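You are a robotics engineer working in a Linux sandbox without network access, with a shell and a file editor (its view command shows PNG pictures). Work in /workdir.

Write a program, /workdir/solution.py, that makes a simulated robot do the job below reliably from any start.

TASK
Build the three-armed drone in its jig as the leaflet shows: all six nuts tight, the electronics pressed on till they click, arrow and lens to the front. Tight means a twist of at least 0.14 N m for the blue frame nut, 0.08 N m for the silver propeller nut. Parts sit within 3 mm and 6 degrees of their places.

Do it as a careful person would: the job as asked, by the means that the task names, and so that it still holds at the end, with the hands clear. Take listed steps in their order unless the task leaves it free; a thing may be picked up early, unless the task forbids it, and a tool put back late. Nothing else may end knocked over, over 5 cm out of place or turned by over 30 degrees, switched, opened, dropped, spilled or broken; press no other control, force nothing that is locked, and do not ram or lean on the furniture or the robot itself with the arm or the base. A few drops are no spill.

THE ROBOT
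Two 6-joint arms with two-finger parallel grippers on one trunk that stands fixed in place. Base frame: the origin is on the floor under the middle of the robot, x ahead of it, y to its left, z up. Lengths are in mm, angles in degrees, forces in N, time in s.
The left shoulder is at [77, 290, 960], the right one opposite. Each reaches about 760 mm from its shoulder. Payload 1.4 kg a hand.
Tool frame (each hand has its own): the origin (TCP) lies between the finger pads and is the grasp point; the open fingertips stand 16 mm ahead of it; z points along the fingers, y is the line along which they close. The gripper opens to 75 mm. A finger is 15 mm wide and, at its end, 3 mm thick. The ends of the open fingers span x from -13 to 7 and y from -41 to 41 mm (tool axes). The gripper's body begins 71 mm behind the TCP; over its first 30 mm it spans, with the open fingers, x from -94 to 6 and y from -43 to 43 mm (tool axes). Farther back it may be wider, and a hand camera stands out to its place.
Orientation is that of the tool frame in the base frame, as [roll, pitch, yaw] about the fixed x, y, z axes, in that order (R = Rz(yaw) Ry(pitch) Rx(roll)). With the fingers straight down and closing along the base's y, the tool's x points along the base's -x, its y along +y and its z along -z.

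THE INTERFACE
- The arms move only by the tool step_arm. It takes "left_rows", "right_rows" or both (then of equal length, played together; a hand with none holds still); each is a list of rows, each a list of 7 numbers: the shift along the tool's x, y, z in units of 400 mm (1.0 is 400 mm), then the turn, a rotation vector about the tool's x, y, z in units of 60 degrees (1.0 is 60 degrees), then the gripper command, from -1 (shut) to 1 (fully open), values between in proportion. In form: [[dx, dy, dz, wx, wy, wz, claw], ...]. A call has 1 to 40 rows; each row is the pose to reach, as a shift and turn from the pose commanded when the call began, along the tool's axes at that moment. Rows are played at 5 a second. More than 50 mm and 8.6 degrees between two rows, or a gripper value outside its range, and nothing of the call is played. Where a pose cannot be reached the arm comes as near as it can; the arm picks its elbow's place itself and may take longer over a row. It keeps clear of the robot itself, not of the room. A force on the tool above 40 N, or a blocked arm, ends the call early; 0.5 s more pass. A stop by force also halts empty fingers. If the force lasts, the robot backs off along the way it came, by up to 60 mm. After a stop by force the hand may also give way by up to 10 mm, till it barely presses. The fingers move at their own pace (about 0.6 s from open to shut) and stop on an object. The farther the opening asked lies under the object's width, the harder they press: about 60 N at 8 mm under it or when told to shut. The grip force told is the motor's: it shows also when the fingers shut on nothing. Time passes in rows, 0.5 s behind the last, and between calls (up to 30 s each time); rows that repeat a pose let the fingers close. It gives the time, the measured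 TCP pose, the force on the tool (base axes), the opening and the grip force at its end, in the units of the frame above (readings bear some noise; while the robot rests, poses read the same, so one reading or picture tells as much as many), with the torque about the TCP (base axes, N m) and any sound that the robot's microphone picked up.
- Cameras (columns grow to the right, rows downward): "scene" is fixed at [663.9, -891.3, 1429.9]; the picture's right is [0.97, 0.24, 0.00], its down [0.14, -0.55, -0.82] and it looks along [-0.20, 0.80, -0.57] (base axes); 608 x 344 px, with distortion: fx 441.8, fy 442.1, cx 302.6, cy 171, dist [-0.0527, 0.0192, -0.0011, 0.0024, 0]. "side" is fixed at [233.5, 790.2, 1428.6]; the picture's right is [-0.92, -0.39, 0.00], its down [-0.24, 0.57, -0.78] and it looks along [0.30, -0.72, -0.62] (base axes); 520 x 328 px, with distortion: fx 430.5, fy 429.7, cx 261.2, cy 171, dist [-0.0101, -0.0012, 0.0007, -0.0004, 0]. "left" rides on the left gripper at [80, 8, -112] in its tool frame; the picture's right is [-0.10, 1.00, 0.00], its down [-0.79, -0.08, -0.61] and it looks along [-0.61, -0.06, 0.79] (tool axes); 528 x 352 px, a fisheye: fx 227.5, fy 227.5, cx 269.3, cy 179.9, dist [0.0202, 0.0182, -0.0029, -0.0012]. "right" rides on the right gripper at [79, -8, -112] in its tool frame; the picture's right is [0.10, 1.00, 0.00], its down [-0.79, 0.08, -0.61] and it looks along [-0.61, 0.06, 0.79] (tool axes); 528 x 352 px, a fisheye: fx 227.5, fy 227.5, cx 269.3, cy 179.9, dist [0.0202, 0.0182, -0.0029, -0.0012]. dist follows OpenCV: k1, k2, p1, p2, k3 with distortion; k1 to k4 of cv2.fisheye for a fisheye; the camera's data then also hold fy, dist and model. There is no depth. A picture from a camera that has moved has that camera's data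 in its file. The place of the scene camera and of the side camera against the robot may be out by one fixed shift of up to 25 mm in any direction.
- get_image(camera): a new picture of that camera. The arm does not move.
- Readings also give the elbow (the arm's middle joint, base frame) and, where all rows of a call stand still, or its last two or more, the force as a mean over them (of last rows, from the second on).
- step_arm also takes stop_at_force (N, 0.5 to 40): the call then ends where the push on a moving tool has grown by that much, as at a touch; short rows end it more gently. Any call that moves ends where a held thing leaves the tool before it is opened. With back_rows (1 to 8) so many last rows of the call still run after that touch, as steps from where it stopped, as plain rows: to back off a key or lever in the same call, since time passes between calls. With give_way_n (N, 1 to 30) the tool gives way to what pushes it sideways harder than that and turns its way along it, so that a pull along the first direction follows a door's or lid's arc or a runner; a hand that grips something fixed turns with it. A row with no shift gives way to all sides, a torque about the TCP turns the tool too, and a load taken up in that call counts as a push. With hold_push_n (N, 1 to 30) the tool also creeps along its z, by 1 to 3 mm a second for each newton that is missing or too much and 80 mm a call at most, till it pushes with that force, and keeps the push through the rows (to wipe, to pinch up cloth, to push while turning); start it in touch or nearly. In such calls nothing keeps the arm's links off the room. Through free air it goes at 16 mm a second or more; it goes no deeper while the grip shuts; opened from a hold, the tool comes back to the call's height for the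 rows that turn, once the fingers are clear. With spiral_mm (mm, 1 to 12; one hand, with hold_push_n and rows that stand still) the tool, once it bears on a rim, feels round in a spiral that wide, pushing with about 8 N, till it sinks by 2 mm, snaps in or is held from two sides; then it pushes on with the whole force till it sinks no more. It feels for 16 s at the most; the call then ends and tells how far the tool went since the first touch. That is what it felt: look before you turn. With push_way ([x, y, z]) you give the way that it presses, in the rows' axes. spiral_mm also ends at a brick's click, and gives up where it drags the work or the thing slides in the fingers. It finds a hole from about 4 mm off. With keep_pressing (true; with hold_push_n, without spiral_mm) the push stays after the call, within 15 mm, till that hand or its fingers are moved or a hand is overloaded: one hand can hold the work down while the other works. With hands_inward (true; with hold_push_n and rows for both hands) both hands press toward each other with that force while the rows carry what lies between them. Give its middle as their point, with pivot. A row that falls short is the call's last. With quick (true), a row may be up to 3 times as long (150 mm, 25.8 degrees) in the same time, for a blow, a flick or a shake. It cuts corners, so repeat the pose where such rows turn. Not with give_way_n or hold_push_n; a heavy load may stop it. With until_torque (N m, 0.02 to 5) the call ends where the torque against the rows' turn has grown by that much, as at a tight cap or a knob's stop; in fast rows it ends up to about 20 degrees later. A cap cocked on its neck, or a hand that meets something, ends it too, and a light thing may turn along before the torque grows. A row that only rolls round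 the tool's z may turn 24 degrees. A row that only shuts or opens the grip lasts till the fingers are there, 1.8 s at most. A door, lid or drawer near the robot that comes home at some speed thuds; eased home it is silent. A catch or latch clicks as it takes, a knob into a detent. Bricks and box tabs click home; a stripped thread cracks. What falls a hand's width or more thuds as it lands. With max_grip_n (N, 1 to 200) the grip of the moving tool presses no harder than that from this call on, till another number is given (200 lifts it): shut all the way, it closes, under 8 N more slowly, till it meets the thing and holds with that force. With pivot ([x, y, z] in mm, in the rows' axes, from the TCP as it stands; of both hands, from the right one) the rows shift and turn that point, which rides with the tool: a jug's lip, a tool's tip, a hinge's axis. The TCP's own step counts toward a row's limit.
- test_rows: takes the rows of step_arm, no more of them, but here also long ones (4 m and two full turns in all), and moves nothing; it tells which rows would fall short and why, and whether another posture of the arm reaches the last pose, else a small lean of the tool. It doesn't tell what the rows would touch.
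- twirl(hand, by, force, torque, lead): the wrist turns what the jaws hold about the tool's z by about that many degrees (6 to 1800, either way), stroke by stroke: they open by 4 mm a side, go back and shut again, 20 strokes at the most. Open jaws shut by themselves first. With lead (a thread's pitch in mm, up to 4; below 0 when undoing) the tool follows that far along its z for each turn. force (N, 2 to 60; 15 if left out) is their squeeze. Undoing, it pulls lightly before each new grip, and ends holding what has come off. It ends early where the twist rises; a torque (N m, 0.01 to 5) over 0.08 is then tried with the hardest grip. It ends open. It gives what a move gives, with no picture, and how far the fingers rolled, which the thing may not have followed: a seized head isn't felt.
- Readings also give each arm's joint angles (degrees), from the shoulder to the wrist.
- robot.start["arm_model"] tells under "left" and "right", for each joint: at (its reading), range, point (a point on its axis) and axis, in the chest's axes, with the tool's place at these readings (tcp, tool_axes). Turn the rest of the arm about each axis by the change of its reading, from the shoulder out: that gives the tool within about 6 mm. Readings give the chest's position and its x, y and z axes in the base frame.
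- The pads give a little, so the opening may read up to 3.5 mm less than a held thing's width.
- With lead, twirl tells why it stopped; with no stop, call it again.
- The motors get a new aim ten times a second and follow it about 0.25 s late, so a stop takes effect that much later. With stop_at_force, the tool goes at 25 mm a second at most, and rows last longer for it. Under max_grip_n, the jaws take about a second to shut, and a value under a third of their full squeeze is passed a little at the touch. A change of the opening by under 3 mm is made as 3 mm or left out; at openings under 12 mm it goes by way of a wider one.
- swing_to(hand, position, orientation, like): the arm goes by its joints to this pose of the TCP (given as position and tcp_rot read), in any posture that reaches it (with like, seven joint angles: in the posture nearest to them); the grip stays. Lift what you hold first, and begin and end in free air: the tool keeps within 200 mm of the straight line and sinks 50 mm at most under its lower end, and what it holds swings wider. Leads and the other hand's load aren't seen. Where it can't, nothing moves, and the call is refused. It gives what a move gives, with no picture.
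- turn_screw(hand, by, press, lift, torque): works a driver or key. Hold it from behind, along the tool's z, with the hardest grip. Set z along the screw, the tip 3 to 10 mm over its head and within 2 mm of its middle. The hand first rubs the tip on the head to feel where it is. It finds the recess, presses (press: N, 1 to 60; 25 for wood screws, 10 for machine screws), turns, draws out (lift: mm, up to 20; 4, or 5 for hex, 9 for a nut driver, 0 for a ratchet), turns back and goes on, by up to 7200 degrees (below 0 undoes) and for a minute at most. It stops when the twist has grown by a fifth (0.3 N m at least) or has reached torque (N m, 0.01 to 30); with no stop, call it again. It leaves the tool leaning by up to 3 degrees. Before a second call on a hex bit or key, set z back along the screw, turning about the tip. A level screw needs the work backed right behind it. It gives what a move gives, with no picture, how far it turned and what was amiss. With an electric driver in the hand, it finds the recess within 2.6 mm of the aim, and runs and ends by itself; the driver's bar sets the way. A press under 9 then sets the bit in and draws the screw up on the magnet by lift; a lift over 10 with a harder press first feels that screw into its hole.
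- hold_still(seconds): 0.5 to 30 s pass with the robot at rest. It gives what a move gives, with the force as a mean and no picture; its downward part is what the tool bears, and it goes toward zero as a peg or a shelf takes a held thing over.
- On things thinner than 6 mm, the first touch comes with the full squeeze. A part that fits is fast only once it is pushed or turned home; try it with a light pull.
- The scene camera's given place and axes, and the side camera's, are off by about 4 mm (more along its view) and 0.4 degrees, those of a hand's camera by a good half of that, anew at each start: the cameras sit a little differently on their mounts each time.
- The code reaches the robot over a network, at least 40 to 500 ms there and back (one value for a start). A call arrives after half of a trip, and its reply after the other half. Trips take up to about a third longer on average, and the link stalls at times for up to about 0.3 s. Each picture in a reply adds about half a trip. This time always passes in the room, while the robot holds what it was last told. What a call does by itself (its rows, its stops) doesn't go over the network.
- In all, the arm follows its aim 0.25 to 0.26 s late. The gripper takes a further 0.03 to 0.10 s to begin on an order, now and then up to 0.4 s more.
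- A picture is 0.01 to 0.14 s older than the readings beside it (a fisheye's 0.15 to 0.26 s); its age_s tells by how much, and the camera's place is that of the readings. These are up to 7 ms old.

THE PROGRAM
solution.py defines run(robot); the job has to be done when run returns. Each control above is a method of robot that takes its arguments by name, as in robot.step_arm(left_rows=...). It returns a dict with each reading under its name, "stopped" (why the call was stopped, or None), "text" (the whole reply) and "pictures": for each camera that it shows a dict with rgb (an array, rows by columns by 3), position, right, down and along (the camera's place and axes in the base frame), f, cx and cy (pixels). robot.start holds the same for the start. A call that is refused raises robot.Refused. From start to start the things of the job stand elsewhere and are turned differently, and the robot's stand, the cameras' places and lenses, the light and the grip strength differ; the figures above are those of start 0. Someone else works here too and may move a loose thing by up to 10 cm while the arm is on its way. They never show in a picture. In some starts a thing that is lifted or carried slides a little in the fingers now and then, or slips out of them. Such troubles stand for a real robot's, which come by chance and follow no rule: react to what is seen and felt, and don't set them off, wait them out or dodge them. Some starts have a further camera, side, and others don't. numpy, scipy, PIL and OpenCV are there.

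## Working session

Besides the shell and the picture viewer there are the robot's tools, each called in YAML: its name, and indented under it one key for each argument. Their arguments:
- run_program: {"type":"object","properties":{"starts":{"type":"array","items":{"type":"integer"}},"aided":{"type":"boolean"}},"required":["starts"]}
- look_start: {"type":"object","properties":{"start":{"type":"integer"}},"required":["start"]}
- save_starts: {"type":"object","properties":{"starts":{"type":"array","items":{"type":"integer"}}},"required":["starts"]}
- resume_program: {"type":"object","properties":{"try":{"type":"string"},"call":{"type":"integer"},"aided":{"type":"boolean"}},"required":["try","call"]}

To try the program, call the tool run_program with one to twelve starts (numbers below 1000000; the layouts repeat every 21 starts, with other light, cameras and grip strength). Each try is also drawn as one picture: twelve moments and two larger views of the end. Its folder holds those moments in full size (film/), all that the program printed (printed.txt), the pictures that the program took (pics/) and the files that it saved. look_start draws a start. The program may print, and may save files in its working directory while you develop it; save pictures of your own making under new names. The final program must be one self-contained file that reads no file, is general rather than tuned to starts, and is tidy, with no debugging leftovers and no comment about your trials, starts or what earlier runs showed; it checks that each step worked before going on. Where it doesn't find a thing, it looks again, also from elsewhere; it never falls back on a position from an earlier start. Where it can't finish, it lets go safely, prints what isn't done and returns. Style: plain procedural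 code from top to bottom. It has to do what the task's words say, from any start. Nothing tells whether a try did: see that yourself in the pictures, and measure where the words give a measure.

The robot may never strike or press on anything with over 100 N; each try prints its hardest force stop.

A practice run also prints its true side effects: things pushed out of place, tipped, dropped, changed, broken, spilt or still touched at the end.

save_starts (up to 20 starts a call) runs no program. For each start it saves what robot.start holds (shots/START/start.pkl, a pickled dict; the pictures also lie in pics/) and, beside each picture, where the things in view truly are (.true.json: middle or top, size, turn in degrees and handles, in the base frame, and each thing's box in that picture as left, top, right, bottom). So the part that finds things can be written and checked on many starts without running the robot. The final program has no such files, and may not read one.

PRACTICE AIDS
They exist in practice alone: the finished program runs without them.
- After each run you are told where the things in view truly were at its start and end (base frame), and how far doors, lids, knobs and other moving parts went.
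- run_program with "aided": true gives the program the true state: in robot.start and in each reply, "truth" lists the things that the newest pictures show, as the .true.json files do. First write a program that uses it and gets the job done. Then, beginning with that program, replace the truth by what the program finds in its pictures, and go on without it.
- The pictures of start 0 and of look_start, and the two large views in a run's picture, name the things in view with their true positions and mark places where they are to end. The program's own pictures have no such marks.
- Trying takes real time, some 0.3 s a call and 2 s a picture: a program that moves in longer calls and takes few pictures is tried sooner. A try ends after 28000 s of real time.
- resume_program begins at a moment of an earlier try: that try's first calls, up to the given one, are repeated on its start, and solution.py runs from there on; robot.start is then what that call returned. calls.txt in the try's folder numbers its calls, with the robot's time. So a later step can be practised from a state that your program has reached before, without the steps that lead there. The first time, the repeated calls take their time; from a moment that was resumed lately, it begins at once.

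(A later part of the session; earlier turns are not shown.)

```bash
cd /workdir; cat src/j_survey.py src/k_build.py
```

```text
# ---------------------------------------------------------------- looking round

def begin(robot):
    """The job's record: the hands, the model of their errors, and the parts found so far."""
    job = dict(robot=robot, troubles=(Setback, robot.Refused), clicks=0, unheard=0, jig=None, parts=[], lost=[], in_vain=[], to_come=[],
               drags=0, target=None, model=np.r_[0, 0, 0, ERRORS, ERRORS], doubt=np.diag(np.r_[30, 30, 8, ERRORS_SPREAD, ERRORS_SPREAD] ** 2), left={}, right={})
    take_readings(job, robot.start)
    for hand in HANDS:
        picture = robot.start["pictures"][hand]
        job[hand].update(aim=job[hand]["read"], opening=75.0, held=None, mount=find_mount(job, hand, picture), lens=make_view(picture))
        level = tool_at(SHOULDER[hand] + [390, 0, -110])
        learn(job, lambda model: (level, true_pose(job, hand, level, model)), np.diag([2, 2, 1, 1e4, 1e4, 1e4]))
    return job


def look_at(job, hand, point, distance=270, twist=0, pitch=-5):
    """Takes a hand to where its camera shows a point clear of the fingers, about as asked, and takes a picture."""
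    asked = [(d, slant, t, p) for d in range(distance, 560, 25) for slant in (10, 18, 25) for t in (twist, twist / 2, 0)
             for p in range(-20, 46, 5)]
    asked.sort(key=lambda a: (a[0] - distance) / 4 + abs(a[1] - 14) + abs(a[2] - twist) + abs(a[3] - pitch))
    for d, slant, t, p in asked:
        at = tool_at(point, bearing(hand, point) + t, p) @ pose(
            [d * np.sin(np.radians(slant)) - 80, 0, 112 - d * np.cos(np.radians(slant))])
        if at[2, 3] > MAT_TOP + 115 and ease(hand, at) > 10:
            break
    park(job, other(hand))
    travel(job, hand, at, 75)
    return snap(job, hand)


def set_jig(job, at):
    seat = dict(base=dict(at=at), place=(0, 0, 0), yaw=0)
    job.update(jig=at, parts=[dict(kind="lower plate", state="fitted", at=at, seat=seat, play=[1.5, 1.5, 0.3, 0.6, 0.6, 1.2])])


def spot_jig(job, point):
    """Looks at a point; tells the jig's likeliest pose in that picture and the share of its edges found there."""
    stand = merged([(SHAPES["jig"], np.eye(4)), (SHAPES["lower plate"], np.eye(4))])
    view, best = look_at(job, nearer_hand(point), [*point, MAT_TOP], 320), (0, None)
    mask_out(view, view["near"])
    for score, at in search([view], stand, np.eye(4), pose([*point, MAT_TOP + 1]), (250, 250), range(0, 360, 8), 2):
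        for turn in (0, 180):
            at = at @ pose(turn=[0, 0, turn])
            share = fit([view], stand, slide(view, stand, at, 36, rolls=(-5, -2.5, 0, 2.5, 5)), [12, 12, 12, 5, 5, 5],
                        reaches=(8, 6, 4, 3, 2, 1.5), pivot=view["tool"][:3, 3], prior=at)[1]
            say("jig?", score, share, at[:3, 3], heading(at))  #DBG
            best = (share, at) if share > best[0] else best
    return best


def find_jig(job):
    """Looks for the jig from several places. Tells whether it was found."""
    for point in ([450, 60], [450, -60], [430, 300], [430, -300], [600, 150], [600, -150], [280, 100], [280, -100]):
        share, at = spot_jig(job, point)
        if share > 0.6 and np.linalg.norm(at[:2, 3] - point) > 100:
            share, at = spot_jig(job, at[:2, 3])
        if share > 0.7:
            job["model"][:3] = at[0, 3], at[1, 3], heading(at)
            set_jig(job, at)
            return True
    return False


def survey(job, spots=((-70, 170), (-330, -165, 0, 165, 330)), **more):
    """Pictures of the whole mat and its surroundings."""
    points = [carry(job["jig"], [x, y, 0]) for k, y in enumerate(spots[1]) for x in spots[0][::(-1) ** k]]
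    views = []
    for hand in HANDS:
        for point in points:
            if nearer_hand(point) == hand:
                views.append(look_at(job, hand, point, **more))
                sight(job, views[-1:])
    return views


def calibrate(job):
    """Learns the jig's place and the arms' errors from pictures of the jig, taken in different postures."""
    views = []
    for hand in HANDS:
        for k, (distance, twist, pitch) in enumerate(((270, 0, 0), (240, 75, -5), (240, -75, -5), (240, 0, 40))):
            views.append(look_at(job, hand, carry(job["jig"], [20, 0, 0]), distance, twist, pitch))
            sight(job, views[-1:], wide=k < 3)
            set_jig(job, jig_pose(job["model"]))
    job["doubt"][:3], job["doubt"][:, :3] = 0, 0
    for view in views:
        if view["seen"] is not None:
            place_view(job, view, job["jig"] @ view["seen"])
    return [view for view in views if view["seen"] is not None]


def table_area(job):
    return job["jig"] @ pose([52, 0, -1]), (240, 430)


def look_for(job, point, **more):
    """Looks for the missing parts round a point, from one place and, while they are missing or doubtful, from others."""
    views, known = [], {id(part): part for part in job["parts"]}
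    for twist in (0, 50, -50):
        job["parts"] = [part for part in job["parts"] if id(part) in known or not doubtful(part)]
        if any(missing(job, kind) for kind in KIT):
            views.append(look_at(job, nearer_hand(point), [*point[:2], MAT_TOP], twist=twist, **more))
            sight(job, views[-1:])
            strike_gone(job, views[-1])
            find_parts(job, views, pose([*point[:2], MAT_TOP]), (160, 160))


def look_again(job, wanted):
    """Looks for lost parts where they were last and then, as long as one is wanted, everywhere."""
    for _ in range(12):
        if job["lost"]:
            look_for(job, job["lost"].pop(), distance=240)
    for spots, twist in ((((-70, 170), (-330, -165, 0, 165, 330)), 30), (((-120, 40, 200), (-370, -220, -70, 70, 220, 370)), -30)):
        if wanted():
            find_parts(job, survey(job, spots, distance=230, twist=twist), *table_area(job))


def loose(job, kind):
    return [part for part in job["parts"] if upright(part["kind"]) == kind and part["state"] == "loose"]


# ---------------------------------------------------------------- the leaflet's steps
# A seat: the kind of part, which earlier seat's part bears it (0 is the lower plate) and its place and heading there,
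# how high over that the part rests until it is pressed or turned home, and how much higher it first meets the seat.
# For a nut also the seat of the part under it, how high it is pinched, the light and the firm squeeze, and the twist to reach.

TIGHT = [0.3, 0.3, 0.4, 0.3, 0.3, 0.3]


def seat_for(kind, on, place, yaw=0, rest=0.0, entry=0.0, play=TIGHT, clicks=False, **more):
    return dict(kind=kind, on=on, place=place, yaw=yaw, rest=rest, entry=entry, play=play, clicks=clicks, **more)


def leaflet(base):
    seats = [
        *[seat_for("arm", 0, (*stud, 30.7), yaw, entry=24, play=TIGHT[:5] + [2]) for stud, yaw in zip(STUDS, (90, -90, 0))],
        seat_for("plate", 0, (0, 0, 40), entry=14.5, play=[0.4, 0.4, 1.5, 0.5, 10, 0.5]),
        *[seat_for("frame nut", 0, (*stud, 42.5), rest=5.5, entry=6.3, play=[0.3, 0.3, 10, 1, 1, 1], over=4, pinch=9.5, squeeze=(28, 200), twist=0.24) for stud in STUDS],
        *[seat_for(kind, 4, (*POCKETS[kind][:2], 3), rest=1.5, entry=4, clicks=True) for kind in ("battery", "controller", "camera", "receiver")],
        seat_for("antenna", 4, (-78, -21, 6.5), rest=2, entry=7, clicks=True),
        seat_for("GPS", 4, (38, -19, 27.7), rest=1.2, entry=6.7, clicks=True),
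        *[seat_for("propeller", on, (82, 0, 26.3), 90, entry=19, play=[0.4, 0.4, 0.5, 1, 1, 360], fall=9) for on in (1, 2, 3)],
        *[seat_for("propeller nut", on, (82, 0, 34.3), rest=5, entry=5, play=[0.3, 0.3, 10, 1, 1, 1], over=13 + on, pinch=6.5, squeeze=(22, 40), twist=0.17) for on in (1, 2, 3)]]
    for seat in seats:
        seat.update(base=dict(at=goal_of(seats[seat["on"] - 1])) if seat["on"] else base, part=None, done=False, tries=0)
    return [dict(base["seat"], kind=base["kind"], part=base, done=True, clicks=False)] + seats


def last_seat(job, kind):
    return [seat for seat in job["seats"] if seat["kind"] == upright(kind)][-1]


def pick(job, part, way):
    """Picks a part up as a carry says."""
    say("PLAN", part["kind"], way[3], way[0], way[4][2, 3] > 760, way[1]["name"], way[4][:2, 3])  #DBG
    job["target"] = part
    take(job, way[3], part, *way[1:3])


def restage(job, part, way):
    pick(job, part, way)
    job["lost"].append(part["at"][:3, 3])
    put_down(job, *way[3:])
    job["target"] = None


def free_up(job, part):
    """If a part is hard to pick up, moves a neighbour that bars the way, or combs or drags the part. Tells whether it did."""
    kind, at, rating = part["kind"], part["at"], access(job, part)
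    if rating > -22:
        return False
    near = [p for p in job["parts"] if p["state"] == "loose" and 0 < np.linalg.norm(gap(p["at"], at)[:3]) < 230]
    alone = best_way(kind, at, [at], obstacles(job, part, *near), False)
    if alone and alone[0] > rating + 8:
        neighbour = min(near, key=lambda p: room_rating(kind, alone[1], at, carry(p["at"], skin(SHAPES[p["kind"]])), 12))
        way = best_stage(job, neighbour, last_seat(job, neighbour["kind"]))[0]
        if way:
            restage(job, neighbour, way)
            return True
    force, (hand, tools) = 0.7, best_comb(job, part, max(rating + 6, -42)) if kind == "propeller" else (None, None)
    if kind == "propeller" and not hand and rating < -42 and reach_to(at[:3, 3]) > 650 and job["drags"] < 8:
        hand, tools = best_drag(job, part)
        force, job["drags"] = 2.5 if hand else force, job["drags"] + 1
    if not hand and (kind == "propeller" or rating == -np.inf):
        hand, tools = best_comb(job, part, rating + 6)
    if hand:
        comb(job, hand, part, tools, force)
    return hand is not None


def set_up(job, part):
    """Rights a tipped part, or takes a step toward that. Tells whether it did."""
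    way = best_way(part["kind"], part["at"], upright_goals(job, part, 3), obstacles(job, part), False, -25)
    if way is None and free_up(job, part):
        return True
    way = way or best_stage(job, part, last_seat(job, part["kind"]))[0]
    if way:
        restage(job, part, way)
    return way is not None


def bring_nearer(job):
    """Deals with one part that is tipped or would be hard to pick up when its turn has come. Tells whether there was one."""
    if any(set_up(job, part) for part in job["parts"] if part["state"] == "loose" and part["kind"] not in KIT):
        return True
    rated = [(access(by_then(job, last_seat(job, p["kind"])), p), p) for p in job["parts"] if p["state"] == "loose" and p["kind"] in KIT]
    for later, part in sorted(rated, key=lambda entry: entry[0]):
        if later < -22 or later < min(access(job, part) - 4, -8):
            say("HARD", part["kind"], later, access(job, part), part["at"][:2, 3])  #DBG
            if free_up(job, part):
                return True
            way = best_stage(job, part, last_seat(job, part["kind"]))[0]
            if way:
                restage(job, part, way)
                return True
    return False


def make_room(job):
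    """Finds all parts, and brings the awkward ones nearer while the drone is not yet in the way."""
    wanted = sum(KIT.values())
    for part in filter(doubtful, job["parts"][1:]):
        forget(job, part, part["at"][:3, 3])
    for _ in range(22):
        try:
            recover(job)
            look_again(job, lambda: len(job["parts"]) - 1 < wanted)
            wanted = len(job["parts"]) - 1
            if not bring_nearer(job):
                return
        except job["troubles"] as reason:
            print(f"Setback: {reason}.")
            say("SETBACK", reason, job["robot"].n)  #DBG


def fetch(job, seat):
    """Picks up a part for a seat, by way of a handier place if need be. Gives the hand that holds it."""
    kind = seat["kind"]
    for staged in range(8):
        look_again(job, lambda: not loose(job, kind))
        if any(set_up(job, part) for part in loose(job, kind) if part["kind"] != kind):
            continue
        parts = [part for part in loose(job, kind) if part["kind"] == kind]
        if not parts:
            raise Setback(f"no upright {kind} is to be seen")
        astray = [part for part in parts if np.linalg.norm(gap(part["at"], goal_of(seat))[:3]) < 25]
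        ways = [(best_way(kind, part["at"], goals_of(seat), obstacles(job, part)), part) for part in astray or parts]
        way, part = max(ways, key=lambda entry: entry[0][0] if entry[0] else -np.inf)
        rating, exact = way[0] if way else -np.inf, True
        for _, candidate in ways if rating < -7 and (staged == 0 or not way) else ():
            first, onward = best_stage(job, candidate, seat)
            if first and min(onward, first[0] + 8) - 4 > rating:
                way, part, rating, exact = first, candidate, min(onward, first[0] + 8) - 4, False
        if rating < -14 and staged < 3 and free_up(job, part):
            continue
        if not way:
            raise Setback(f"no way to reach the {kind}")
        if exact:
            pick(job, part, way)
            if kind == "propeller":
                seat["yaw"] = heading(inverse(seat["base"]["at"]) @ way[4] @ way[2]["tool"] @ part["grip"])
            return way[3]
        restage(job, part, way)
    raise Setback(f"the {kind} cannot be brought within easy reach")


def is_seated(job, hand, seat, part, rest):
    """Looks, if need be from several places, whether a part sits on its seat, and notes where it is. None if it is not seen."""
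    goal, best, views = raised(goal_of(seat), rest), (0, None), look_both(job, hand)
    starts = {"plate": [about([-7, 0, 0], turn=[0, tip, 0]) for tip in (0, -4.5, -9)],
              "propeller": [pose(turn=yaw * UP) for yaw in range(0, 180, 9)]}.get(part["kind"], [np.eye(4)])
    slack = [1.5, 1.5, 2, 1.5, 2.5, 8 if part["kind"] == "propeller" else 2]
    for twist in (None, 50, -50, 0):
        if twist is not None:
            views = views[-1:] + [look_at(job, hand, goal[:3, 3], 200, twist)]
            sight(job, views[-1:])
        best = max([best] + [fit_part(job, part, goal @ start, views, slack) for start in starts], key=lambda entry: entry[0])
        miss = offset(part["kind"], goal if best[1] is None else best[1], goal)
        say("CHECK", part["kind"], best[0], miss)  #DBG
        truth(job, goal[:3, 3], {"frame nut": "blue", "propeller nut": "silver", "propeller": "orange"}.get(part["kind"], part["kind"]))  #DBG
        seated = np.linalg.norm(miss[:3]) < 3 and np.abs(miss[3:]).max() < 4 + max(seat["play"][3:5])
        if best[0] > 0.4 and seated:
            break
    part["at"] = best[1] if best[0] > 0.4 else goal
    return seated if best[0] > 0.4 else None


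def stays_on(job, hand, seat, part, rest):
    """Looks whether a part is on its seat. If not, it has to be fetched again from where it is seen, or be looked for."""
    seated = is_seated(job, hand, seat, part, rest)
    if not seated:
        part["state"] = "loose"
        seat.update(part=None, done=False)
    if seated is None:
        forget(job, part, part["at"][:3, 3])
    return seated


def press_home(job):
    """Presses the electronics again, the last one first, until as many clicks hold as there are of them."""
    seats = [seat for seat in job["seats"] if seat["clicks"] and seat["part"]]
    for seat in seats[-1:] + seats[::-1]:
        if job["clicks"] < len(seats):
            if not stays_on(job, nearer_hand(goal_of(seat)[:3, 3]), seat, seat["part"], seat["rest"] / 2):
                raise Setback(f"the {seat['kind']} has come off")
            press_on_top(job, seat)
    job["unheard"] += max(len(seats) - job["clicks"], 0)
    job["clicks"] = len(seats)


def put_on(job, seat):
    """Fetches a part, puts it on a seat and looks whether it stays there."""
    hand = fetch(job, seat)
    part, clicks = job[hand]["held"], job["clicks"]
    dump(job, "held%d" % index_of(job, seat))  #DBG
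    insert(job, hand, seat)
    let_go(job, hand)
    job["target"] = None
    if "twist" in seat:
        part["at"] = raised(goal_of(seat), seat["rest"])
    elif job["clicks"] > clicks:
        is_seated(job, hand, seat, part, 0)
    elif not stays_on(job, hand, seat, part, seat["rest"]):
        raise Setback(f"the {part['kind']} is not on its seat")
    part.update(state="fitted", seat=seat, play=seat["play"])
    seat.update(part=part, turned=0)


def screw_on(job, seat):
    """Puts a nut on its screw and tightens it; after a setback, looks first how it and the part under it stand."""
    under, hand = job["seats"][seat["over"]], nearer_hand(goal_of(seat)[:3, 3])
    if seat["part"] and (seat["turned"] < 360 or seat["tries"] > 2):
        stays_on(job, hand, seat, seat["part"], seat["rest"] * (1 if seat["turned"] < 360 else 0.5))
    if seat["tries"] > 1 and under["kind"] == "propeller":
        if seat["part"]:
            is_seated(job, hand, under, under["part"], 0)
        elif not stays_on(job, hand, under, under["part"], 0):
            raise Setback("a propeller has come off")
    if not seat["part"]:
        put_on(job, seat)
    dump(job, "rest%d" % index_of(job, seat))  #DBG
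    hand = tighten(job, seat, seat["part"])
    seat["part"]["at"] = goal_of(seat)
    if under["kind"] == "plate":
        under["part"].update(at=goal_of(under), play=TIGHT)
    else:
        is_seated(job, hand, under, under["part"], 0)
    if seat["turned"] < 5 * 360 and is_seated(job, hand, seat, seat["part"], 0) is False:
        raise Setback(f"the {seat['kind']} has not run all the way down")


def fill(job, seat):
    """Puts a part on a seat, unless one is there already, and makes it fast."""
    seat["base"] = job["seats"][seat["on"]]["part"]
    if "twist" in seat:
        screw_on(job, seat)
    elif not seat["part"]:
        put_on(job, seat)
    press_home(job)
    seat["done"] = True


def recover(job):
    """After a setback: sets down what is held, clears the hands, and has the part in question looked for anew."""
    for hand in HANDS:
        part = job[hand]["held"]
        if part:
            slide_to(job, hand, above(hand, true_pose(job, hand), 35), 5)
            put_down(job, hand, part["at"])
        elif true_pose(job, hand)[2, 3] < MAT_TOP + 100:
            back_off(job, hand, 9 * (job[hand]["opening"] == 0))
    if any(part is job["target"] for part in job["parts"]):
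        forget(job, job["target"], job["target"]["at"][:3, 3])
    job["target"] = None


def assemble(job):
    """Goes through the leaflet's steps, trying each several times, as far as it gets."""
    troubled = False
    while True:
        seat = next((seat for seat in job["seats"] if not seat["done"]), None)
        if seat is None or seat["tries"] == 6:
            return
        seat["tries"] += 1
        if seat["tries"] == 1: dump(job, "seat%d" % index_of(job, seat))  #DBG
        try:
            if troubled:
                recover(job)
            fill(job, seat)
            troubled = False
        except job["troubles"] as reason:
            print(f"Setback: {reason}.")
            say("SETBACK", reason, job["robot"].n)  #DBG
            troubled = True


def run(robot):
    robot = Timed(robot)  #DBG
    job = begin(robot)
    if not find_jig(job):
        print("Not done: the jig was not found.")
        return
    find_parts(job, calibrate(job) + survey(job), *table_area(job))
    job["seats"] = leaflet(job["parts"][0])
    make_room(job)
    assemble(job)
    for _ in range(3):
        try:
            recover(job)
            for hand in HANDS:
                park(job, hand)
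            break
        except job["troubles"] as reason:
            print(f"Setback: {reason}.")
    left = [seat["kind"] for seat in job["seats"] if not seat["done"]] + ["a click of the electronics"] * job["unheard"]
    print("Not done: " + ", ".join(left) + "." if left else "The drone is built.")
    robot.report()  #DBG
```

```bash
cd /workdir; cat src/h_planning.py
```

```text
# ---------------------------------------------------------------- room for the hand, ways and grasps

# Where a part may be pinched: point, width, headings of the hand in the part's axes, and a handicap.
# Rough pinches let the part turn in the fingers, or reach down to its pocket's rim, and serve only to bring it nearer.
ANY, SQUARE, ALONG, ACROSS, ROUGH = range(0, 360, 15), (0, 90, 180, 270), (0, 180), (90, 270), 10
PINCHES = {
    "arm": [((18, 0, 6), 14, ALONG, 0), ((42, 0, 7), 14, ALONG, 1), ((-10, 0, 6), 14, ALONG, 4), ((60, 0, 6), 14, ALONG, 3),
            ((82, 0, 19), 23.5, ANY, ROUGH)],
    "plate": [((-42, 0, 4), 60, ALONG, 0), ((-30, 0, 4), 60, ALONG, 0), ((38, 0, 3), 60, ALONG, 3), ((-70, 0, 3), 60, ALONG, 5),
              ((62, 0, 3), 60, ALONG, 5), ((38, -19, 22), 4, ANY, ROUGH)],
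    "frame nut": [((0, 0, 7), 17, ANY, 0)],
    "battery": [((0, 0, 12), 28, ACROSS, 0), ((0, 0, 12), 54, ALONG, 1), ((0, 14, 12), 28, ACROSS, 3), ((0, -14, 12), 28, ACROSS, 3),
                ((0, 0, 12), 44, (60, 75, 105, 120, 240, 255, 285, 300), ROUGH), ((0, 0, 12), 60, (15, 30, 150, 165, 195, 210, 330, 345), ROUGH),
                *[((0, y, 12), 36, [a + b for a in ACROSS for b in (-30, -15, 0, 15, 30)], ROUGH + 1) for y in (-19, 19)]],
    "controller": [((0, 0, 10), 34, SQUARE, 0), ((0, 0, 10), 46, ANY, ROUGH),
                   *[((x, y, 10), 40, (a - 15, a, a + 15), ROUGH + 1) for x, y, a in ((-10, 0, 0), (0, -10, 90), (10, 0, 180), (0, 10, 270))]],
    "camera": [((0, 0, 13), 19, ALONG, 0), ((0, 0, 13), 26, ANY, ROUGH), ((-4.5, 0, 13), 27, ANY, ROUGH + 2)],
    "receiver": [((0, 0, 10), 18, ALONG, 0), ((0, 0, 10), 14, ACROSS, 0), ((0, 0, 10), 23, ANY, ROUGH)],
    "antenna": [((0, 0, 43), 14.6, ANY, 0), ((0, 0, 24), 3.6, ANY, 2)],
    "GPS": [((0, 0, 13), 25.4, ANY, 0)],
    "propeller": [((0, 0, 5.5), 15, ALONG, 0), ((0, 0, 5.5), 38, [a + b for a in ALONG for b in (-30, -15, 15, 30, 45)], ROUGH),
                  ((0, 0, 5.5), 38, (135, 315), ROUGH + 14),
                  *[((x, 0, 4), 42 - 0.6 * abs(x), [a + b for a in ALONG], ROUGH + 20 + abs(x / 20) ** 3 + abs(b) / 2)
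                    for x in (-30, 30, -37, 37) for b in (-15, 0, 15)]],
    "propeller nut": [((0, 0, 7), 16.4, ANY, 0)],
}
# Balls that hold a hand (middle in the tool's axes, radius), and five along its arm.
BALLS = np.array([[0, 0, 0, 40], [-25, 0, -40, 55], [-44, 0, -85, 72], [-44, 0, -135, 60], [-44, 0, -175, 55], [25, 0, -120, 35],
                  [75, 0, -115, 35], *[[0, 0, 0, 55]] * 5])


def skin(form, spacing=3.0):
    """Points on the edges and the upper faces of a shape."""
    if "skin" not in form:
        count = np.ceil(np.linalg.norm(form["b"] - form["a"], axis=1) / spacing).astype(int)
        points = [np.linspace(a, b, n + 1) for a, b, n in zip(form["a"], form["b"], count)]
        low, high = form["a"].min(0), form["a"].max(0)
        floor = np.mgrid[low[0]:high[0]:spacing, low[1]:high[1]:spacing, 0:1].reshape(3, -1).T
        rays = unit(floor - 1e5 * UP)
        far = cast([(form, np.eye(4))], 1e5 * UP, rays)[0]
        points = np.concatenate(points + [1e5 * UP + rays[far < np.inf] * far[far < np.inf, None]])
        form["skin"] = points[np.unique(np.round(points / 1.5), axis=0, return_index=True)[1]]
    return form["skin"]


def obstacles(job, *left_out):
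    return np.concatenate([np.zeros((0, 3))] + [carry(at, skin(form)) for form, at in bodies(job, *left_out) + job["to_come"]])


@functools.lru_cache(maxsize=None)
def hand_solids(width, opening):
    """The half of the hand at positive y, with the room that a finger sweeps between a width and an opening."""
    a, b = width / 2, opening / 2
    waist = rect(-25, 7, a, b + 7.5)
    return [solid(waist, -11, 16, BLACK, rect(-4.5, 7, a, b + 3)), solid(rect(-78, 7, a + 2, b + 36), -71, -11, BLACK, waist),
            solid(rect(-100, -45, -1, max(50, b + 42)), -64, -46, BLACK),
            solid(rect(-108, 10, -1, max(50, b + 42)), -100, -64, BLACK), solid(rect(-140, -10, -1, 40), -250, -100, BLACK),
            solid(rect(-15, 88, -1, 18), -130, -118, BLACK),
            solid(rect(-11, 11, -1, 26), -22, 2, BLACK, at=pose([80, 0, -112], [0, -37.6, 0]))]


def hand_hull(opening):
    hull = np.concatenate([np.linspace(s["v"][a], s["v"][b], 7) for s in hand_solids(0, opening) for a, b in s["edges"][:, :2]])
    return np.r_[hull, hull * [1, -1, 1]]


def room(tools, points, width, opening):
    """For each tool pose, how far the hand stays from the points and its body from the mat, and how high its tips are."""
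    solids = hand_solids(width, opening)
    corners = np.concatenate([s["v"] for s in solids])
    corners = np.r_[corners, corners * [1, -1, 1]]
    heights = tools[:, 2, :3] @ corners.T + tools[:, 2, 3:] - MAT_TOP
    out = np.minimum(heights[:, corners[:, 2] < -40].min(1) / 2 - 1, 15)
    for k, tool in enumerate(tools):
        x, y, z = local = tool[:3, :3].T @ points.T - (tool[:3, 3] @ tool[:3, :3])[:, None]
        local[1] = np.abs(y)
        local = local[:, (z < 23) & (y < opening / 2 + 22 - 0.5 * z) & (np.abs(x) < np.minimum(30 - 1.8 * z, 155))]
        for s in solids:
            out[k] = (s["normals"] @ local - s["offsets"][:, None]).max(0).min(initial=out[k])
    return out, heights.min(1)


def pinch_at(point, yaw, pitch, depth=4):
    """The tool pose whose fingertips reach past a point by a depth."""
    return tool_at(point, yaw, pitch) @ pose([-1.2 - 3 * np.sin(np.radians(pitch)), 0, depth - 16])


def tipped_pinches(kind):
    """The pinches of the upright part that close level after it has tipped, and rough ones about its middle."""
    form, found = SHAPES[kind], []
    for point, width, yaws, handicap in PINCHES[upright(kind)]:
        lines = [(form["rest"] @ tool_at(point, yaw))[:3, 1] for yaw in yaws]
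        found.append((carry(form["rest"], point), width, [round(np.degrees(np.arctan2(-x, y))) for x, y, z in lines if abs(z) < 0.12], handicap))
    for yaw in ANY:
        along, across, height = carry(pose(turn=-yaw * UP), skin(form)).T
        near = np.abs(along) < 10
        middle = carry(pose(turn=yaw * UP), [0, (across[near].min() + across[near].max()) / 2, 0.55 * height[near].max()])
        found += [(middle, np.ptp(across[near]), [yaw], ROUGH + np.ptp(across[near]) / 15)] * bool(np.ptp(across[near]) < 45)
    return found


def grasps(kind):
    """All ways to hold a part: the tool's pose in the part's axes, the width, a merit, and a number shared by alike ones."""
    form = SHAPES[kind]
    if "grasps" not in form:
        found, groups, period = [], {}, 360 // SYMMETRY.get(kind, 1)
        for k, (point, width, yaws, handicap) in enumerate(PINCHES[kind] if kind in KIT else tipped_pinches(kind)):
            blade = (np.sign(point[0]) if kind in KIT else 1.25) * (upright(kind) == "propeller")
            for yaw in yaws:
                pinch = (*carry(pose(turn=-yaw * UP), point).round(1), yaw % period, handicap)
                for pitch in (*range(-50, 30, 10), *range(28, 47, 3), *range(48, 57, 2)):
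                    for depth in (2.5, 4, 5.5, 7.5):
                        rough = handicap >= ROUGH or kind in POCKETS and point[2] - depth < 6.5
                        found.append(dict(tool=pinch_at(point, yaw, pitch, depth), width=width, rough=rough, name=(k, yaw, pitch, depth),
                                          merit=depth - 1.5 - handicap - 0.12 * abs(pitch - 5), blade=blade,
                                          way=(pinch, pitch), group=groups.setdefault((pinch, pitch, depth), len(groups))))
        form.update(grasps=found, fits={}, **{key: np.array([g[key] for g in found]) for key in ("tool", "merit", "rough", "blade", "group")})
    return form["grasps"]


def tool_on(at, grasp):
    """The tool's pose for a grasp, or for all of a shape's. A blade is pinched with the tips on the ground, however it leans."""
    if not np.any(grasp["blade"]):
        return at @ grasp["tool"]
    return np.where(np.not_equal(grasp["blade"], 0)[..., None, None], pose([*at[:2, 3], MAT_TOP], heading(at) * UP), at) @ grasp["tool"]


def rolled_back(grasp):
    """A pinched blade stands up on edge. This turns the hand so that the propeller falls the right way up when let go."""
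    return about(4 * UP, 3 * abs(grasp["blade"]) * UP, np.array([-27, -6, 0]) * grasp["blade"])


def spare_rating(spare, least):
    return np.where(spare > least, 4 * np.log(np.clip(spare, 1, 30) / 30), -np.inf)


def reach_rating(hand, tools, hover, least):
    """From 0 down, how near to the arm's limits tool poses are; -inf where they are beyond them or lie too flat."""
    usable = (np.abs(tools[..., 2, 1]) < 0.3) & (tools[..., 2, 2] < -0.5)
    return spare_rating(usable * np.minimum(ease(hand, tools), ease(hand, raised(tools, hover))), least)


def room_rating(kind, grasp, at, points, extra):
    """From 0 down, how much room a grasp of a part at a pose has, with the fingers extra mm wider; -inf with none."""
    form, width, tool = SHAPES[kind], grasp["width"], tool_on(at, grasp)
    if grasp["group"] not in form["fits"]:
        form["fits"][grasp["group"]] = room(raised(grasp["tool"], 1000)[None], skin(form) + 1000 * UP, width + 3, width + 3)[0][0] > 0.4
    if not form["fits"][grasp["group"]]:
        return -np.inf
    free, low = room(np.array([tool, raised(tool, 12)]), points, width, min(width + extra, 75))
    if free.min() < 0.3 or low[0] < min(carry(at, form["a"])[:, 2].min() - MAT_TOP, 0) - 0.5:
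        return -np.inf
    over = points[points[:, 2] > tool[2, 3]]
    free = min(*free, *room(np.array([raised(tool, height) for height in (24, 36, 48)]), over, width, min(width + extra, 75))[0] - 1.5, 6)
    return 6 * np.log((free + 0.6) / 6.6) if free >= 0.3 else -np.inf


def best_carry(hand, kind, start, goal, points, exact=True, floor=-80.0):
    """The best alike grasps to take a part at one pose and to put it at another: (rating, taking, putting) or None."""
    every, form, best = grasps(kind), SHAPES[kind], None
    reach = [reach_rating(hand, tool_on(start, form), 0, 3), reach_rating(hand, tool_on(goal, form), 25, 8 if exact else 3)]
    hopes = np.full((3, form["group"].max() + 1), -np.inf)
    for row, values in zip(hopes, (*reach, np.where(form["rough"] & exact, -np.inf, form["merit"]))):
        np.maximum.at(row, form["group"], values)
    for group in np.argsort(-hopes.sum(0)):
        if hopes[:, group].sum() <= floor:
            break
        rating, chosen = hopes[:, group].sum(), []
        for side, (at, extra) in enumerate(((start, 12), (goal, 7))):
            top, members = (floor - rating + hopes[side, group], None), np.flatnonzero(form["group"] == group)
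            for k in members[np.argsort(-reach[side][members], kind="stable")]:
                if reach[side][k] > top[0]:
                    value = reach[side][k] + room_rating(kind, every[k], at, points, extra)
                    top = (value, every[k]) if value > top[0] else top
            if top[1] is None:
                break
            rating += top[0] - hopes[side, group]
            chosen.append(top[1])
        if len(chosen) == 2:
            floor, best = rating, (rating, *chosen)
    return best


def best_way(kind, start, goals, points, exact=True, floor=-80.0):
    """The best carry by either hand to one of some goals: (rating, taking, putting, hand, goal) or None."""
    best = None
    for hand in HANDS:
        for goal in goals:
            found = best_carry(hand, kind, start, goal, points, exact, floor)
            floor, best = (found[0], (*found, hand, goal)) if found else (floor, best)
    return best


def promise(kind, at, points, exact, stages):
    """For poses on the mat (places x headings), how well a hand could carry a part between them and a given pose."""
    every, form, best = grasps(kind), SHAPES[kind], np.full(stages.shape[:2], -np.inf)
    for hand in HANDS:
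        hopes = reach_rating(hand, tool_on(at, form), 25 * exact, 8 if exact else 3) + np.where(form["rough"] & exact, -np.inf, form["merit"])
        tried = set()
        for k in np.argsort(-hopes)[:np.isfinite(hopes).sum()]:
            if len(tried) < 6 and every[k]["way"] not in tried:
                rating = hopes[k] + room_rating(kind, every[k], at, points, 7 if exact else 12)
                if rating > -np.inf:
                    tried.add(every[k]["way"])
                    best = np.maximum(best, rating + reach_rating(hand, stages @ every[k]["tool"], 0, 10))
    turns = SYMMETRY.get(kind, 1)
    return np.tile(best.reshape(len(best), turns, -1).max(1), turns)


def goals_of(seat):
    """The poses in which a part may be brought to rest on a seat."""
    return [raised(goal_of(dict(seat, yaw=yaw)), seat["rest"]) for yaw in (range(0, 180, 15) if seat["kind"] == "propeller" else [seat["yaw"]])]


def by_then(job, seat=None):
    """The job as it will stand when a seat's turn has come, or at the end."""
    before = list(itertools.takewhile(lambda s: s is not seat, [s for s in job["seats"] if not s["part"]]))
    gone = {s["kind"] for s in before} - {seat and seat["kind"]}
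    return dict(job, parts=[p for p in job["parts"] if p["state"] != "loose" or upright(p["kind"]) not in gone],
                to_come=[(SHAPES[s["kind"]], goal) for s in before for goal in goals_of(s)[::2]])


def access(job, part, *left_out):
    """How well a part can be picked up as it lies; -inf if not at all."""
    return (best_way(part["kind"], part["at"], [part["at"]], obstacles(job, part, *left_out), False) or [-np.inf])[0]


def stages_for(job, part, rest=np.eye(4)):
    """Poses of a part on the mat (places x headings), and for each 0 if it is free now and later, else -inf."""
    body, heights = carry(rest, skin(SHAPES[part["kind"]])[::2]) * [1, 1, 0], np.maximum(height_map(job, part), height_map(by_then(job), part))
    places = carry(job["jig"], level_grid(MAT_HALF - 15)[::10, ::10].reshape(-1, 3) + [*MAT_MIDDLE, -1])
    turns = np.array([pose(turn=[0, 0, heading(job["jig"]) + yaw]) @ pose(-body.mean(0)) for yaw in range(0, 360, 15)])
    free = np.zeros((len(places), len(turns)))
    for k, turn in enumerate(turns):
        spots = places[:, None] + carry(turn, body)
        on_mat = (np.abs(carry(inverse(job["jig"]), spots)[..., :2] - MAT_MIDDLE) < MAT_HALF - 2 + 10 * (part["kind"] == "plate")).all((1, 2))
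        free[:, k] = np.where(on_mat & (heights[map_cells(spots)].max(1) <= MAT_TOP), 0, -np.inf)
    return np.array([pose(place) for place in places])[:, None] @ turns @ rest, free


def roominess(job, part, places):
    return np.minimum(KDTree(obstacles(job, part)[:, :2]).query(places[:, :2])[0], 110)


def upright_goals(job, part, count):
    """Poses on some roomy places near the robot in which to let go of a tipped part."""
    stages, free = stages_for(job, part, SHAPES[part["kind"]]["righted"])
    places, goals = stages[..., :3, 3].mean(1), []
    hopes = roominess(job, part, places) - np.abs(reach_to(places) - 400) / 3 + free.max(1)
    for _ in range(count):
        k = hopes.argmax()
        goals += list(stages[k, free[k] == 0][::2])
        hopes[np.linalg.norm(places - places[k], axis=1) < 70] = -np.inf
    return goals


def best_stage(job, part, seat):
    """The carry to a free place on the mat from where a part best goes on to a seat, or is righted, and the rating of that."""
    kind, now, exact = part["kind"], obstacles(job, part), part["kind"] in KIT
    goals, then = (goals_of(seat)[::2], obstacles(by_then(job, seat), part)) if exact else (upright_goals(job, part, 1), now)
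    stages, free = stages_for(job, part)
    places, far = stages[..., :3, 3].mean(1), np.maximum(reach_to(stages[..., 3]) - 450, 0) / 25
    handy = -45 - np.linalg.norm(stages[..., :2, 3] - [380, 0], axis=-1) / 20
    onward = np.max([handy] + [promise(kind, goal, then, exact, stages) for goal in goals], 0)
    hopes = free + promise(kind, part["at"], now, False, stages) + onward - far
    hopes += (-np.linalg.norm(places - goal_of(seat)[:3, 3], axis=1) / 150 if exact else roominess(job, part, places) / 10)[:, None]
    best = (-np.inf, None, None)
    for _ in range(10):
        cell = np.unravel_index(hopes.argmax(), hopes.shape)
        first = best_way(kind, part["at"], [stages[cell]], now, False) if hopes[cell] > -np.inf else None
        put = first and stages[cell] @ rolled_back(first[2]) @ first[2]["tool"]
        if first and ease(first[3], put) > 3 and room(put[None], now, first[2]["width"], first[2]["width"])[0][0] > 0.2:
            second = (best_way(kind, stages[cell], goals, then, exact) or [handy[cell]])[0]
            worth = first[0] / 2 + second - far[cell]
            best = (worth, first, second) if worth > best[0] else best
        hopes[np.linalg.norm(places - places[cell[0]], axis=1) < 45] -= 3
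    return best[1:]


def ground_under(job, place):
    return MAT_TOP if (np.abs(carry(inverse(job["jig"]), place)[:2] - MAT_MIDDLE) < MAT_HALF).all() else MAT_TOP - 2


def combings(hand, part):
    """Ways for a fingertip that turn a propeller end-on to a hand or draw another part nearer: spots, the part's pose after, a handicap.

    A propeller that is pushed clockwise, on its blade's high edge, may roll over.
    """
    middle, inward = part["at"][:3, 3], toward_shoulder(hand, part["at"])
    if part["kind"] != "propeller":
        behind = np.max((middle - carry(part["at"], skin(SHAPES[part["kind"]]))) @ inward) + 10
        return [(middle + np.arange(-behind, 40, 4)[:, None] * inward, pose(35 * inward) @ part["at"], 0)]
    skew = wrap(heading(part["at"]) - bearing(hand, middle), 180)
    return [(np.array([middle + carry(pose(turn=angle * UP), side * far * inward) for angle in np.linspace(
        np.sign(turn) * (lead + 6) + turn, np.sign(turn) * lead, 16)]), about(middle, turn=-turn * UP) @ part["at"], far / 10 - side + 8 * (turn > 0))
        for turn in (skew, skew - 180) if 10 < abs(turn) < 140 for side in (1, -1) for far, lead in ((32, 24), (44, 14))]


def best_comb(job, part, least):
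    """The hand and the tool poses that comb a part best with shut fingers, which reach farthest with the camera aside."""
    points, heights, best = obstacles(job, part), height_map(job, part), (-np.inf, None, None)
    for hand in HANDS:
        for spots, after, handicap in combings(hand, part):
            then = access(job, dict(part, at=after), part)
            if then < least:
                continue
            handicap += min(-then, 60) / 2 + 10 * (heights[map_cells(carry(after, skin(SHAPES[part["kind"]])))].max() > MAT_TOP + 1)
            for roll, pitch in itertools.product((90, -90, 70, -70), range(21, 60, 2)):
                tip = tool_at(2.5 * UP, bearing(hand, spots[0]), pitch) @ pose(turn=roll * UP) @ pose([-1, 0, -15])
                tools = np.array([pose([*spot[:2], ground_under(job, spot)]) @ tip for spot in spots])
                rating = spare_rating(ease(hand, tools).min(), 3) - handicap - pitch / 10
                if rating > best[0] and room(raised(tools[::3], 5), points + 5 * UP, 0, 0)[0].min() > 1:
                    best = (rating, hand, tools)
    return best[1:]


def best_drag(job, part):
    """The hand and the steepest tool poses that draw a far propeller nearer with the lowest corner of shut fingers in its bore."""
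    points, middle, best = obstacles(job, part), part["at"][:3, 3], (-np.inf, None, None)
    hand = nearer_hand(middle)
    spots = [*middle[:2], MAT_TOP + 7] + np.arange(-1, 30, 3)[:, None] * toward_shoulder(hand, part["at"])
    skew = wrap(heading(part["at"]) - bearing(hand, middle), 180)
    for roll, pitch, yaw in itertools.product((50, -50, 60, -60, 70, -70, 80, -80), range(45, 68), (0, 12, -12)):
        tip = tool_at([0, 0, 0], bearing(hand, middle) + yaw, pitch) @ pose(turn=roll * UP)
        low = min(carry(tip, [[7, -2.5, 15], [7, 2.5, 15]]), key=lambda corner: corner[2])
        tools, rating = np.array([pose(spot - low) @ tip for spot in spots]), -pitch - (abs(roll) + abs(yaw)) / 20 - 8 * (roll * skew > 0)
        if rating > best[0] and ease(hand, tools).min() > 3.5 and room(raised(tools[::3], 2), points + 2 * UP, 0, 0)[0].min() > 0:
            best = (rating, hand, tools)
    return best[1:]


def height_map(job, *left_out):
    """The greatest height within about 14 mm of each place of a 4 mm grid."""
    heights, points = np.full((300, 400), MAT_TOP, np.float32), obstacles(job, *left_out)
    np.maximum.at(heights, map_cells(points), points[:, 2])
    heights, (front, sides) = cv2.dilate(heights, cv2.getStructuringElement(cv2.MORPH_ELLIPSE, (9, 9))), map_cells(BOARD * [[1, -1, 1], [1, 1, 1]])
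    heights[:front[0], sides[0]:sides[1]] = BOARD[2]
    return heights


def map_cells(points):
    return tuple(np.clip((points[..., k] + shift) / 4, 0, last).astype(int) for k, shift, last in ((0, 100, 299), (1, 800, 399)))


def above(hand, at, height):
    """A pose raised, out from under the shoulders' board, and drawn in or tilted where it would else near the arm's limits."""
    tips = carry(at, [[x, y, 16] for x in (-5, 7) for y in (-28, 28)])
    if (np.abs(tips).min(0) < BOARD + [4, 0, 0]).all():
        at = pose([(BOARD[0] + 4 - tips[:, 0].min()) * min(height / 30, 1), 0, 0]) @ at
    inward, across = toward_shoulder(hand, at), np.cross(UP, toward_shoulder(hand, at))
    changes = np.mgrid[0:150:2, -30:31:2].reshape(2, -1).T
    ways = np.tile(np.eye(4), (len(changes), 1, 1))
    ways[:, :3, :3] = Rotation.from_rotvec(changes[:, 1:] * across, degrees=True).as_matrix() @ at[:3, :3]
    ways[:, :3, 3] = at[:3, 3] + height * UP + changes[:, :1] * inward
    lack = np.maximum(min(ease(hand, at), 8) - 0.1 - ease(hand, ways), 0)
    return ways[np.argmin(100 * lack + np.abs(changes) @ [1, 3])]


def route(job, hand, goal, opening=0):
    """A way up, over everything that is known, past the other arm and down to a pose: the rise and the rest, or None."""
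    start, part, heights = wish(job, hand), job[hand]["held"], height_map(job)
    hull, beside = hand_hull(round(max(job[hand]["width"], opening))), true_pose(job, other(hand))[None]
    hull = np.r_[hull, carry(part["grip"], skin(SHAPES[part["kind"]])[::3])] if part else hull
    least = min(15, apart(hand, np.array([start, goal]), beside).min() - 3)
    for inward in (0, 80, 160):
        for level in np.arange(min(start[2, 3], goal[2, 3]), 1000, 10):
            ends = [above(hand, at, max(level - at[2, 3], 0)) for at in (start, goal)]
            drawn = [pose(inward * toward_shoulder(hand, at)) @ at for at in ends if inward]
            stops = [ends[0], *[at for at in drawn if ease(hand, at) > 5], ends[1]]
            way = [at for a, b in zip(stops, stops[1:]) for at in arc(hand, a, b)]
            points = np.array([carry(at, hull) for at in [ends[0]] + way])
            if (points[..., 2] - heights[map_cells(points)]).min() > 10:
                break
        rise = line(start, ends[0], 12) + [ends[0]] if np.linalg.norm(gap(start, ends[0])[:3]) > 3 else []
        way += [ends[1]] + line(ends[1], goal, 12) if np.linalg.norm(gap(goal, ends[1])[:3]) > 3 else []
        if apart(hand, np.array(rise + way), beside).min() > least:
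            return rise, way + [goal]
    return None


def arc(hand, start, goal):
    """Poses from one (left out) to another, with each joint turning evenly."""
    a, b, way = joints_for(hand, start)[0], joints_for(hand, goal)[0], gap(start, goal)
    count = int(max(np.linalg.norm(way[:3]) / 28, np.linalg.norm(way[3:]) / 6, np.abs(b - a).max() / 6)) + 2
    return [tool_for(hand, q) for q in np.linspace(a, b, count)[1:]]


def travel(job, hand, goal, opening=None):
    """Takes a hand through free air to a pose, and sets its opening on the way."""
    way = route(job, hand, goal, opening or 0)
    if way is None:
        raise Setback("the other arm is in the way")
    move(job, hand, way[0] + ([] if opening is None else [opening]) + way[1])
    behind = np.linalg.norm(gap(job[hand]["read"], job[hand]["aim"])[:3])
    if behind > 30:
        raise Setback(f"the {hand} arm is held up")
    if behind > 9:
        say("ADRIFT", hand, gap(job[hand]["read"], job[hand]["aim"]))  #DBG
        aim_at(job, hand, job[hand]["aim"])
        say("  then", gap(job[hand]["read"], job[hand]["aim"]))  #DBG


def home_of(hand):
    side = np.sign(SHOULDER[hand][1])
    return tool_at([290, 420 * side, 960], 25 * side, 15)


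def park(job, hand):
    """Takes a hand out of the way, after the other one if that bars the way."""
    if np.linalg.norm(gap(home_of(hand), wish(job, hand))[:3]) > 30:
        if route(job, hand, home_of(hand)) is None:
            travel(job, other(hand), home_of(other(hand)))
        travel(job, hand, home_of(hand))


def limb(hand, tools):
    """Middles of the balls that hold a hand and its arm, for tool poses."""
    swing, lift, elbow = np.radians(joints_for(hand, tools)[0].T[:3, :, None])
    out = np.cos(swing) * [1, 0, 0] + np.sin(swing) * [0, 1, 0]
    upper, fore = (np.sin(a) * out + np.cos(a) * UP for a in (lift, lift + elbow - np.radians(BEND)))
    arm = [SHOULDER[hand] + 20 * out + a * UPPER * upper + b * FORE * fore for a, b in ((0.6, 0), (1, 0), (1, 0.33), (1, 0.67), (1, 1))]
    return np.concatenate([tools[:, None, :3, 3] + BALLS[:-5, :3] @ tools[:, :3, :3].swapaxes(1, 2), np.stack(arm, 1)], 1)


def apart(hand, tools, beside):
    """How far an arm stays, at each of some tool poses, from the other one at all of its poses beside."""
    far = np.linalg.norm(limb(hand, tools)[:, None, :, None] - limb(other(hand), beside)[None, :, None], axis=-1)
    return (far - BALLS[:, 3] - BALLS[:, 3:]).min((1, 2, 3))


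def best_watch(job, hand, part, tool, sink):
    """The pose from which the other hand's camera best tells how far a part lies from the camera of a hand at a pose."""
    form, at, watcher = SHAPES[part["kind"]], tool @ part["grip"], other(hand)
    point, mount, fingers = at[:3, 3] + 5 * UP, job[watcher]["mount"], finger_shape(75)
    view, turns, sights = dict(job[watcher]["lens"], at=mount), [], []
    for slant, turn, pitch in itertools.product((38, 50, 62), range(-80, 81, 20), range(0, 50, 10)):
        lined, ray = tool_at([0, 0, 0], turn, pitch), tool_at([0, 0, 0], 0, slant)[:3, 2]
        rays = (ray + np.r_[0.2 * np.eye(3), -0.2 * np.eye(3)]) @ lined[:3, :3]
        if in_picture(view, project(view, mount[:3, 3] + 100 * rays), 8).all() and (cast([(fingers, np.eye(4))], mount[:3, 3], rays)[1] < 0).all():
            turns.append(lined @ pose(-mount[:3, 3])), sights.append(ray)
    tools = np.array([pose(point, [0, 0, yaw]) @ pose(-far * ray) @ lined for far in (190, 230, 280, 340)
                      for yaw in range(0, 360, 12) for lined, ray in zip(turns, sights)])
    tools = tools[(ease(watcher, tools) > 12) & (tools[:, 2, 3] > MAT_TOP + 30)]
    beside = np.array([raised(tool, -sink), tool, above(hand, tool, 60)])
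    swept = np.concatenate([carry(over @ part["grip"], skin(form)[::25]) for over in beside])
    free = np.minimum(apart(watcher, tools, beside), np.min(
        np.linalg.norm(limb(watcher, tools)[:, :3, None] - swept, axis=-1) - BALLS[:3, 3:], (1, 2)))
    tools, rated = tools[np.argsort(-free)[:np.sum(free > 28)]], []
    heights, hull, tried = height_map(job), hand_hull(75), set()
    others, ray = bodies(job, near=point), unit(point - (tool @ job[hand]["mount"])[:3, 3])
    for watch, spare in zip(tools, -np.sort(-free)):
        eye, points = tuple(carry(watch, mount[:3, 3]).round()), carry(watch, hull)
        if eye not in tried and (points[:, 2] - heights[map_cells(points)]).min() > 15:
            tried.add(eye)
            view.update(at=watch @ mount, near=[(finger_shape(part["width"]), tool @ pose([x, 0, 2])) for x in (-2, 2)])
            edges = outline(view, form, at, others, most=120)
            points = carry(at, edges["local"])
            rates = edge_rates(view, points, edges["normal"]) @ ray * np.exp(-0.5 * (np.linalg.norm(points - point, axis=1) / 60) ** 2)
            worth = np.sum(edges["trust"] * np.tanh(np.linalg.norm(edges["step"], axis=1) / 40) * np.abs(rates) ** 1.3)
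            rated.append((worth * min(1, 0.6 + spare / 120), watch))
    rated.sort(key=lambda entry: -entry[0])
    return next((watch for worth, watch in rated[:20] if route(job, watcher, watch, 75)), None)
```

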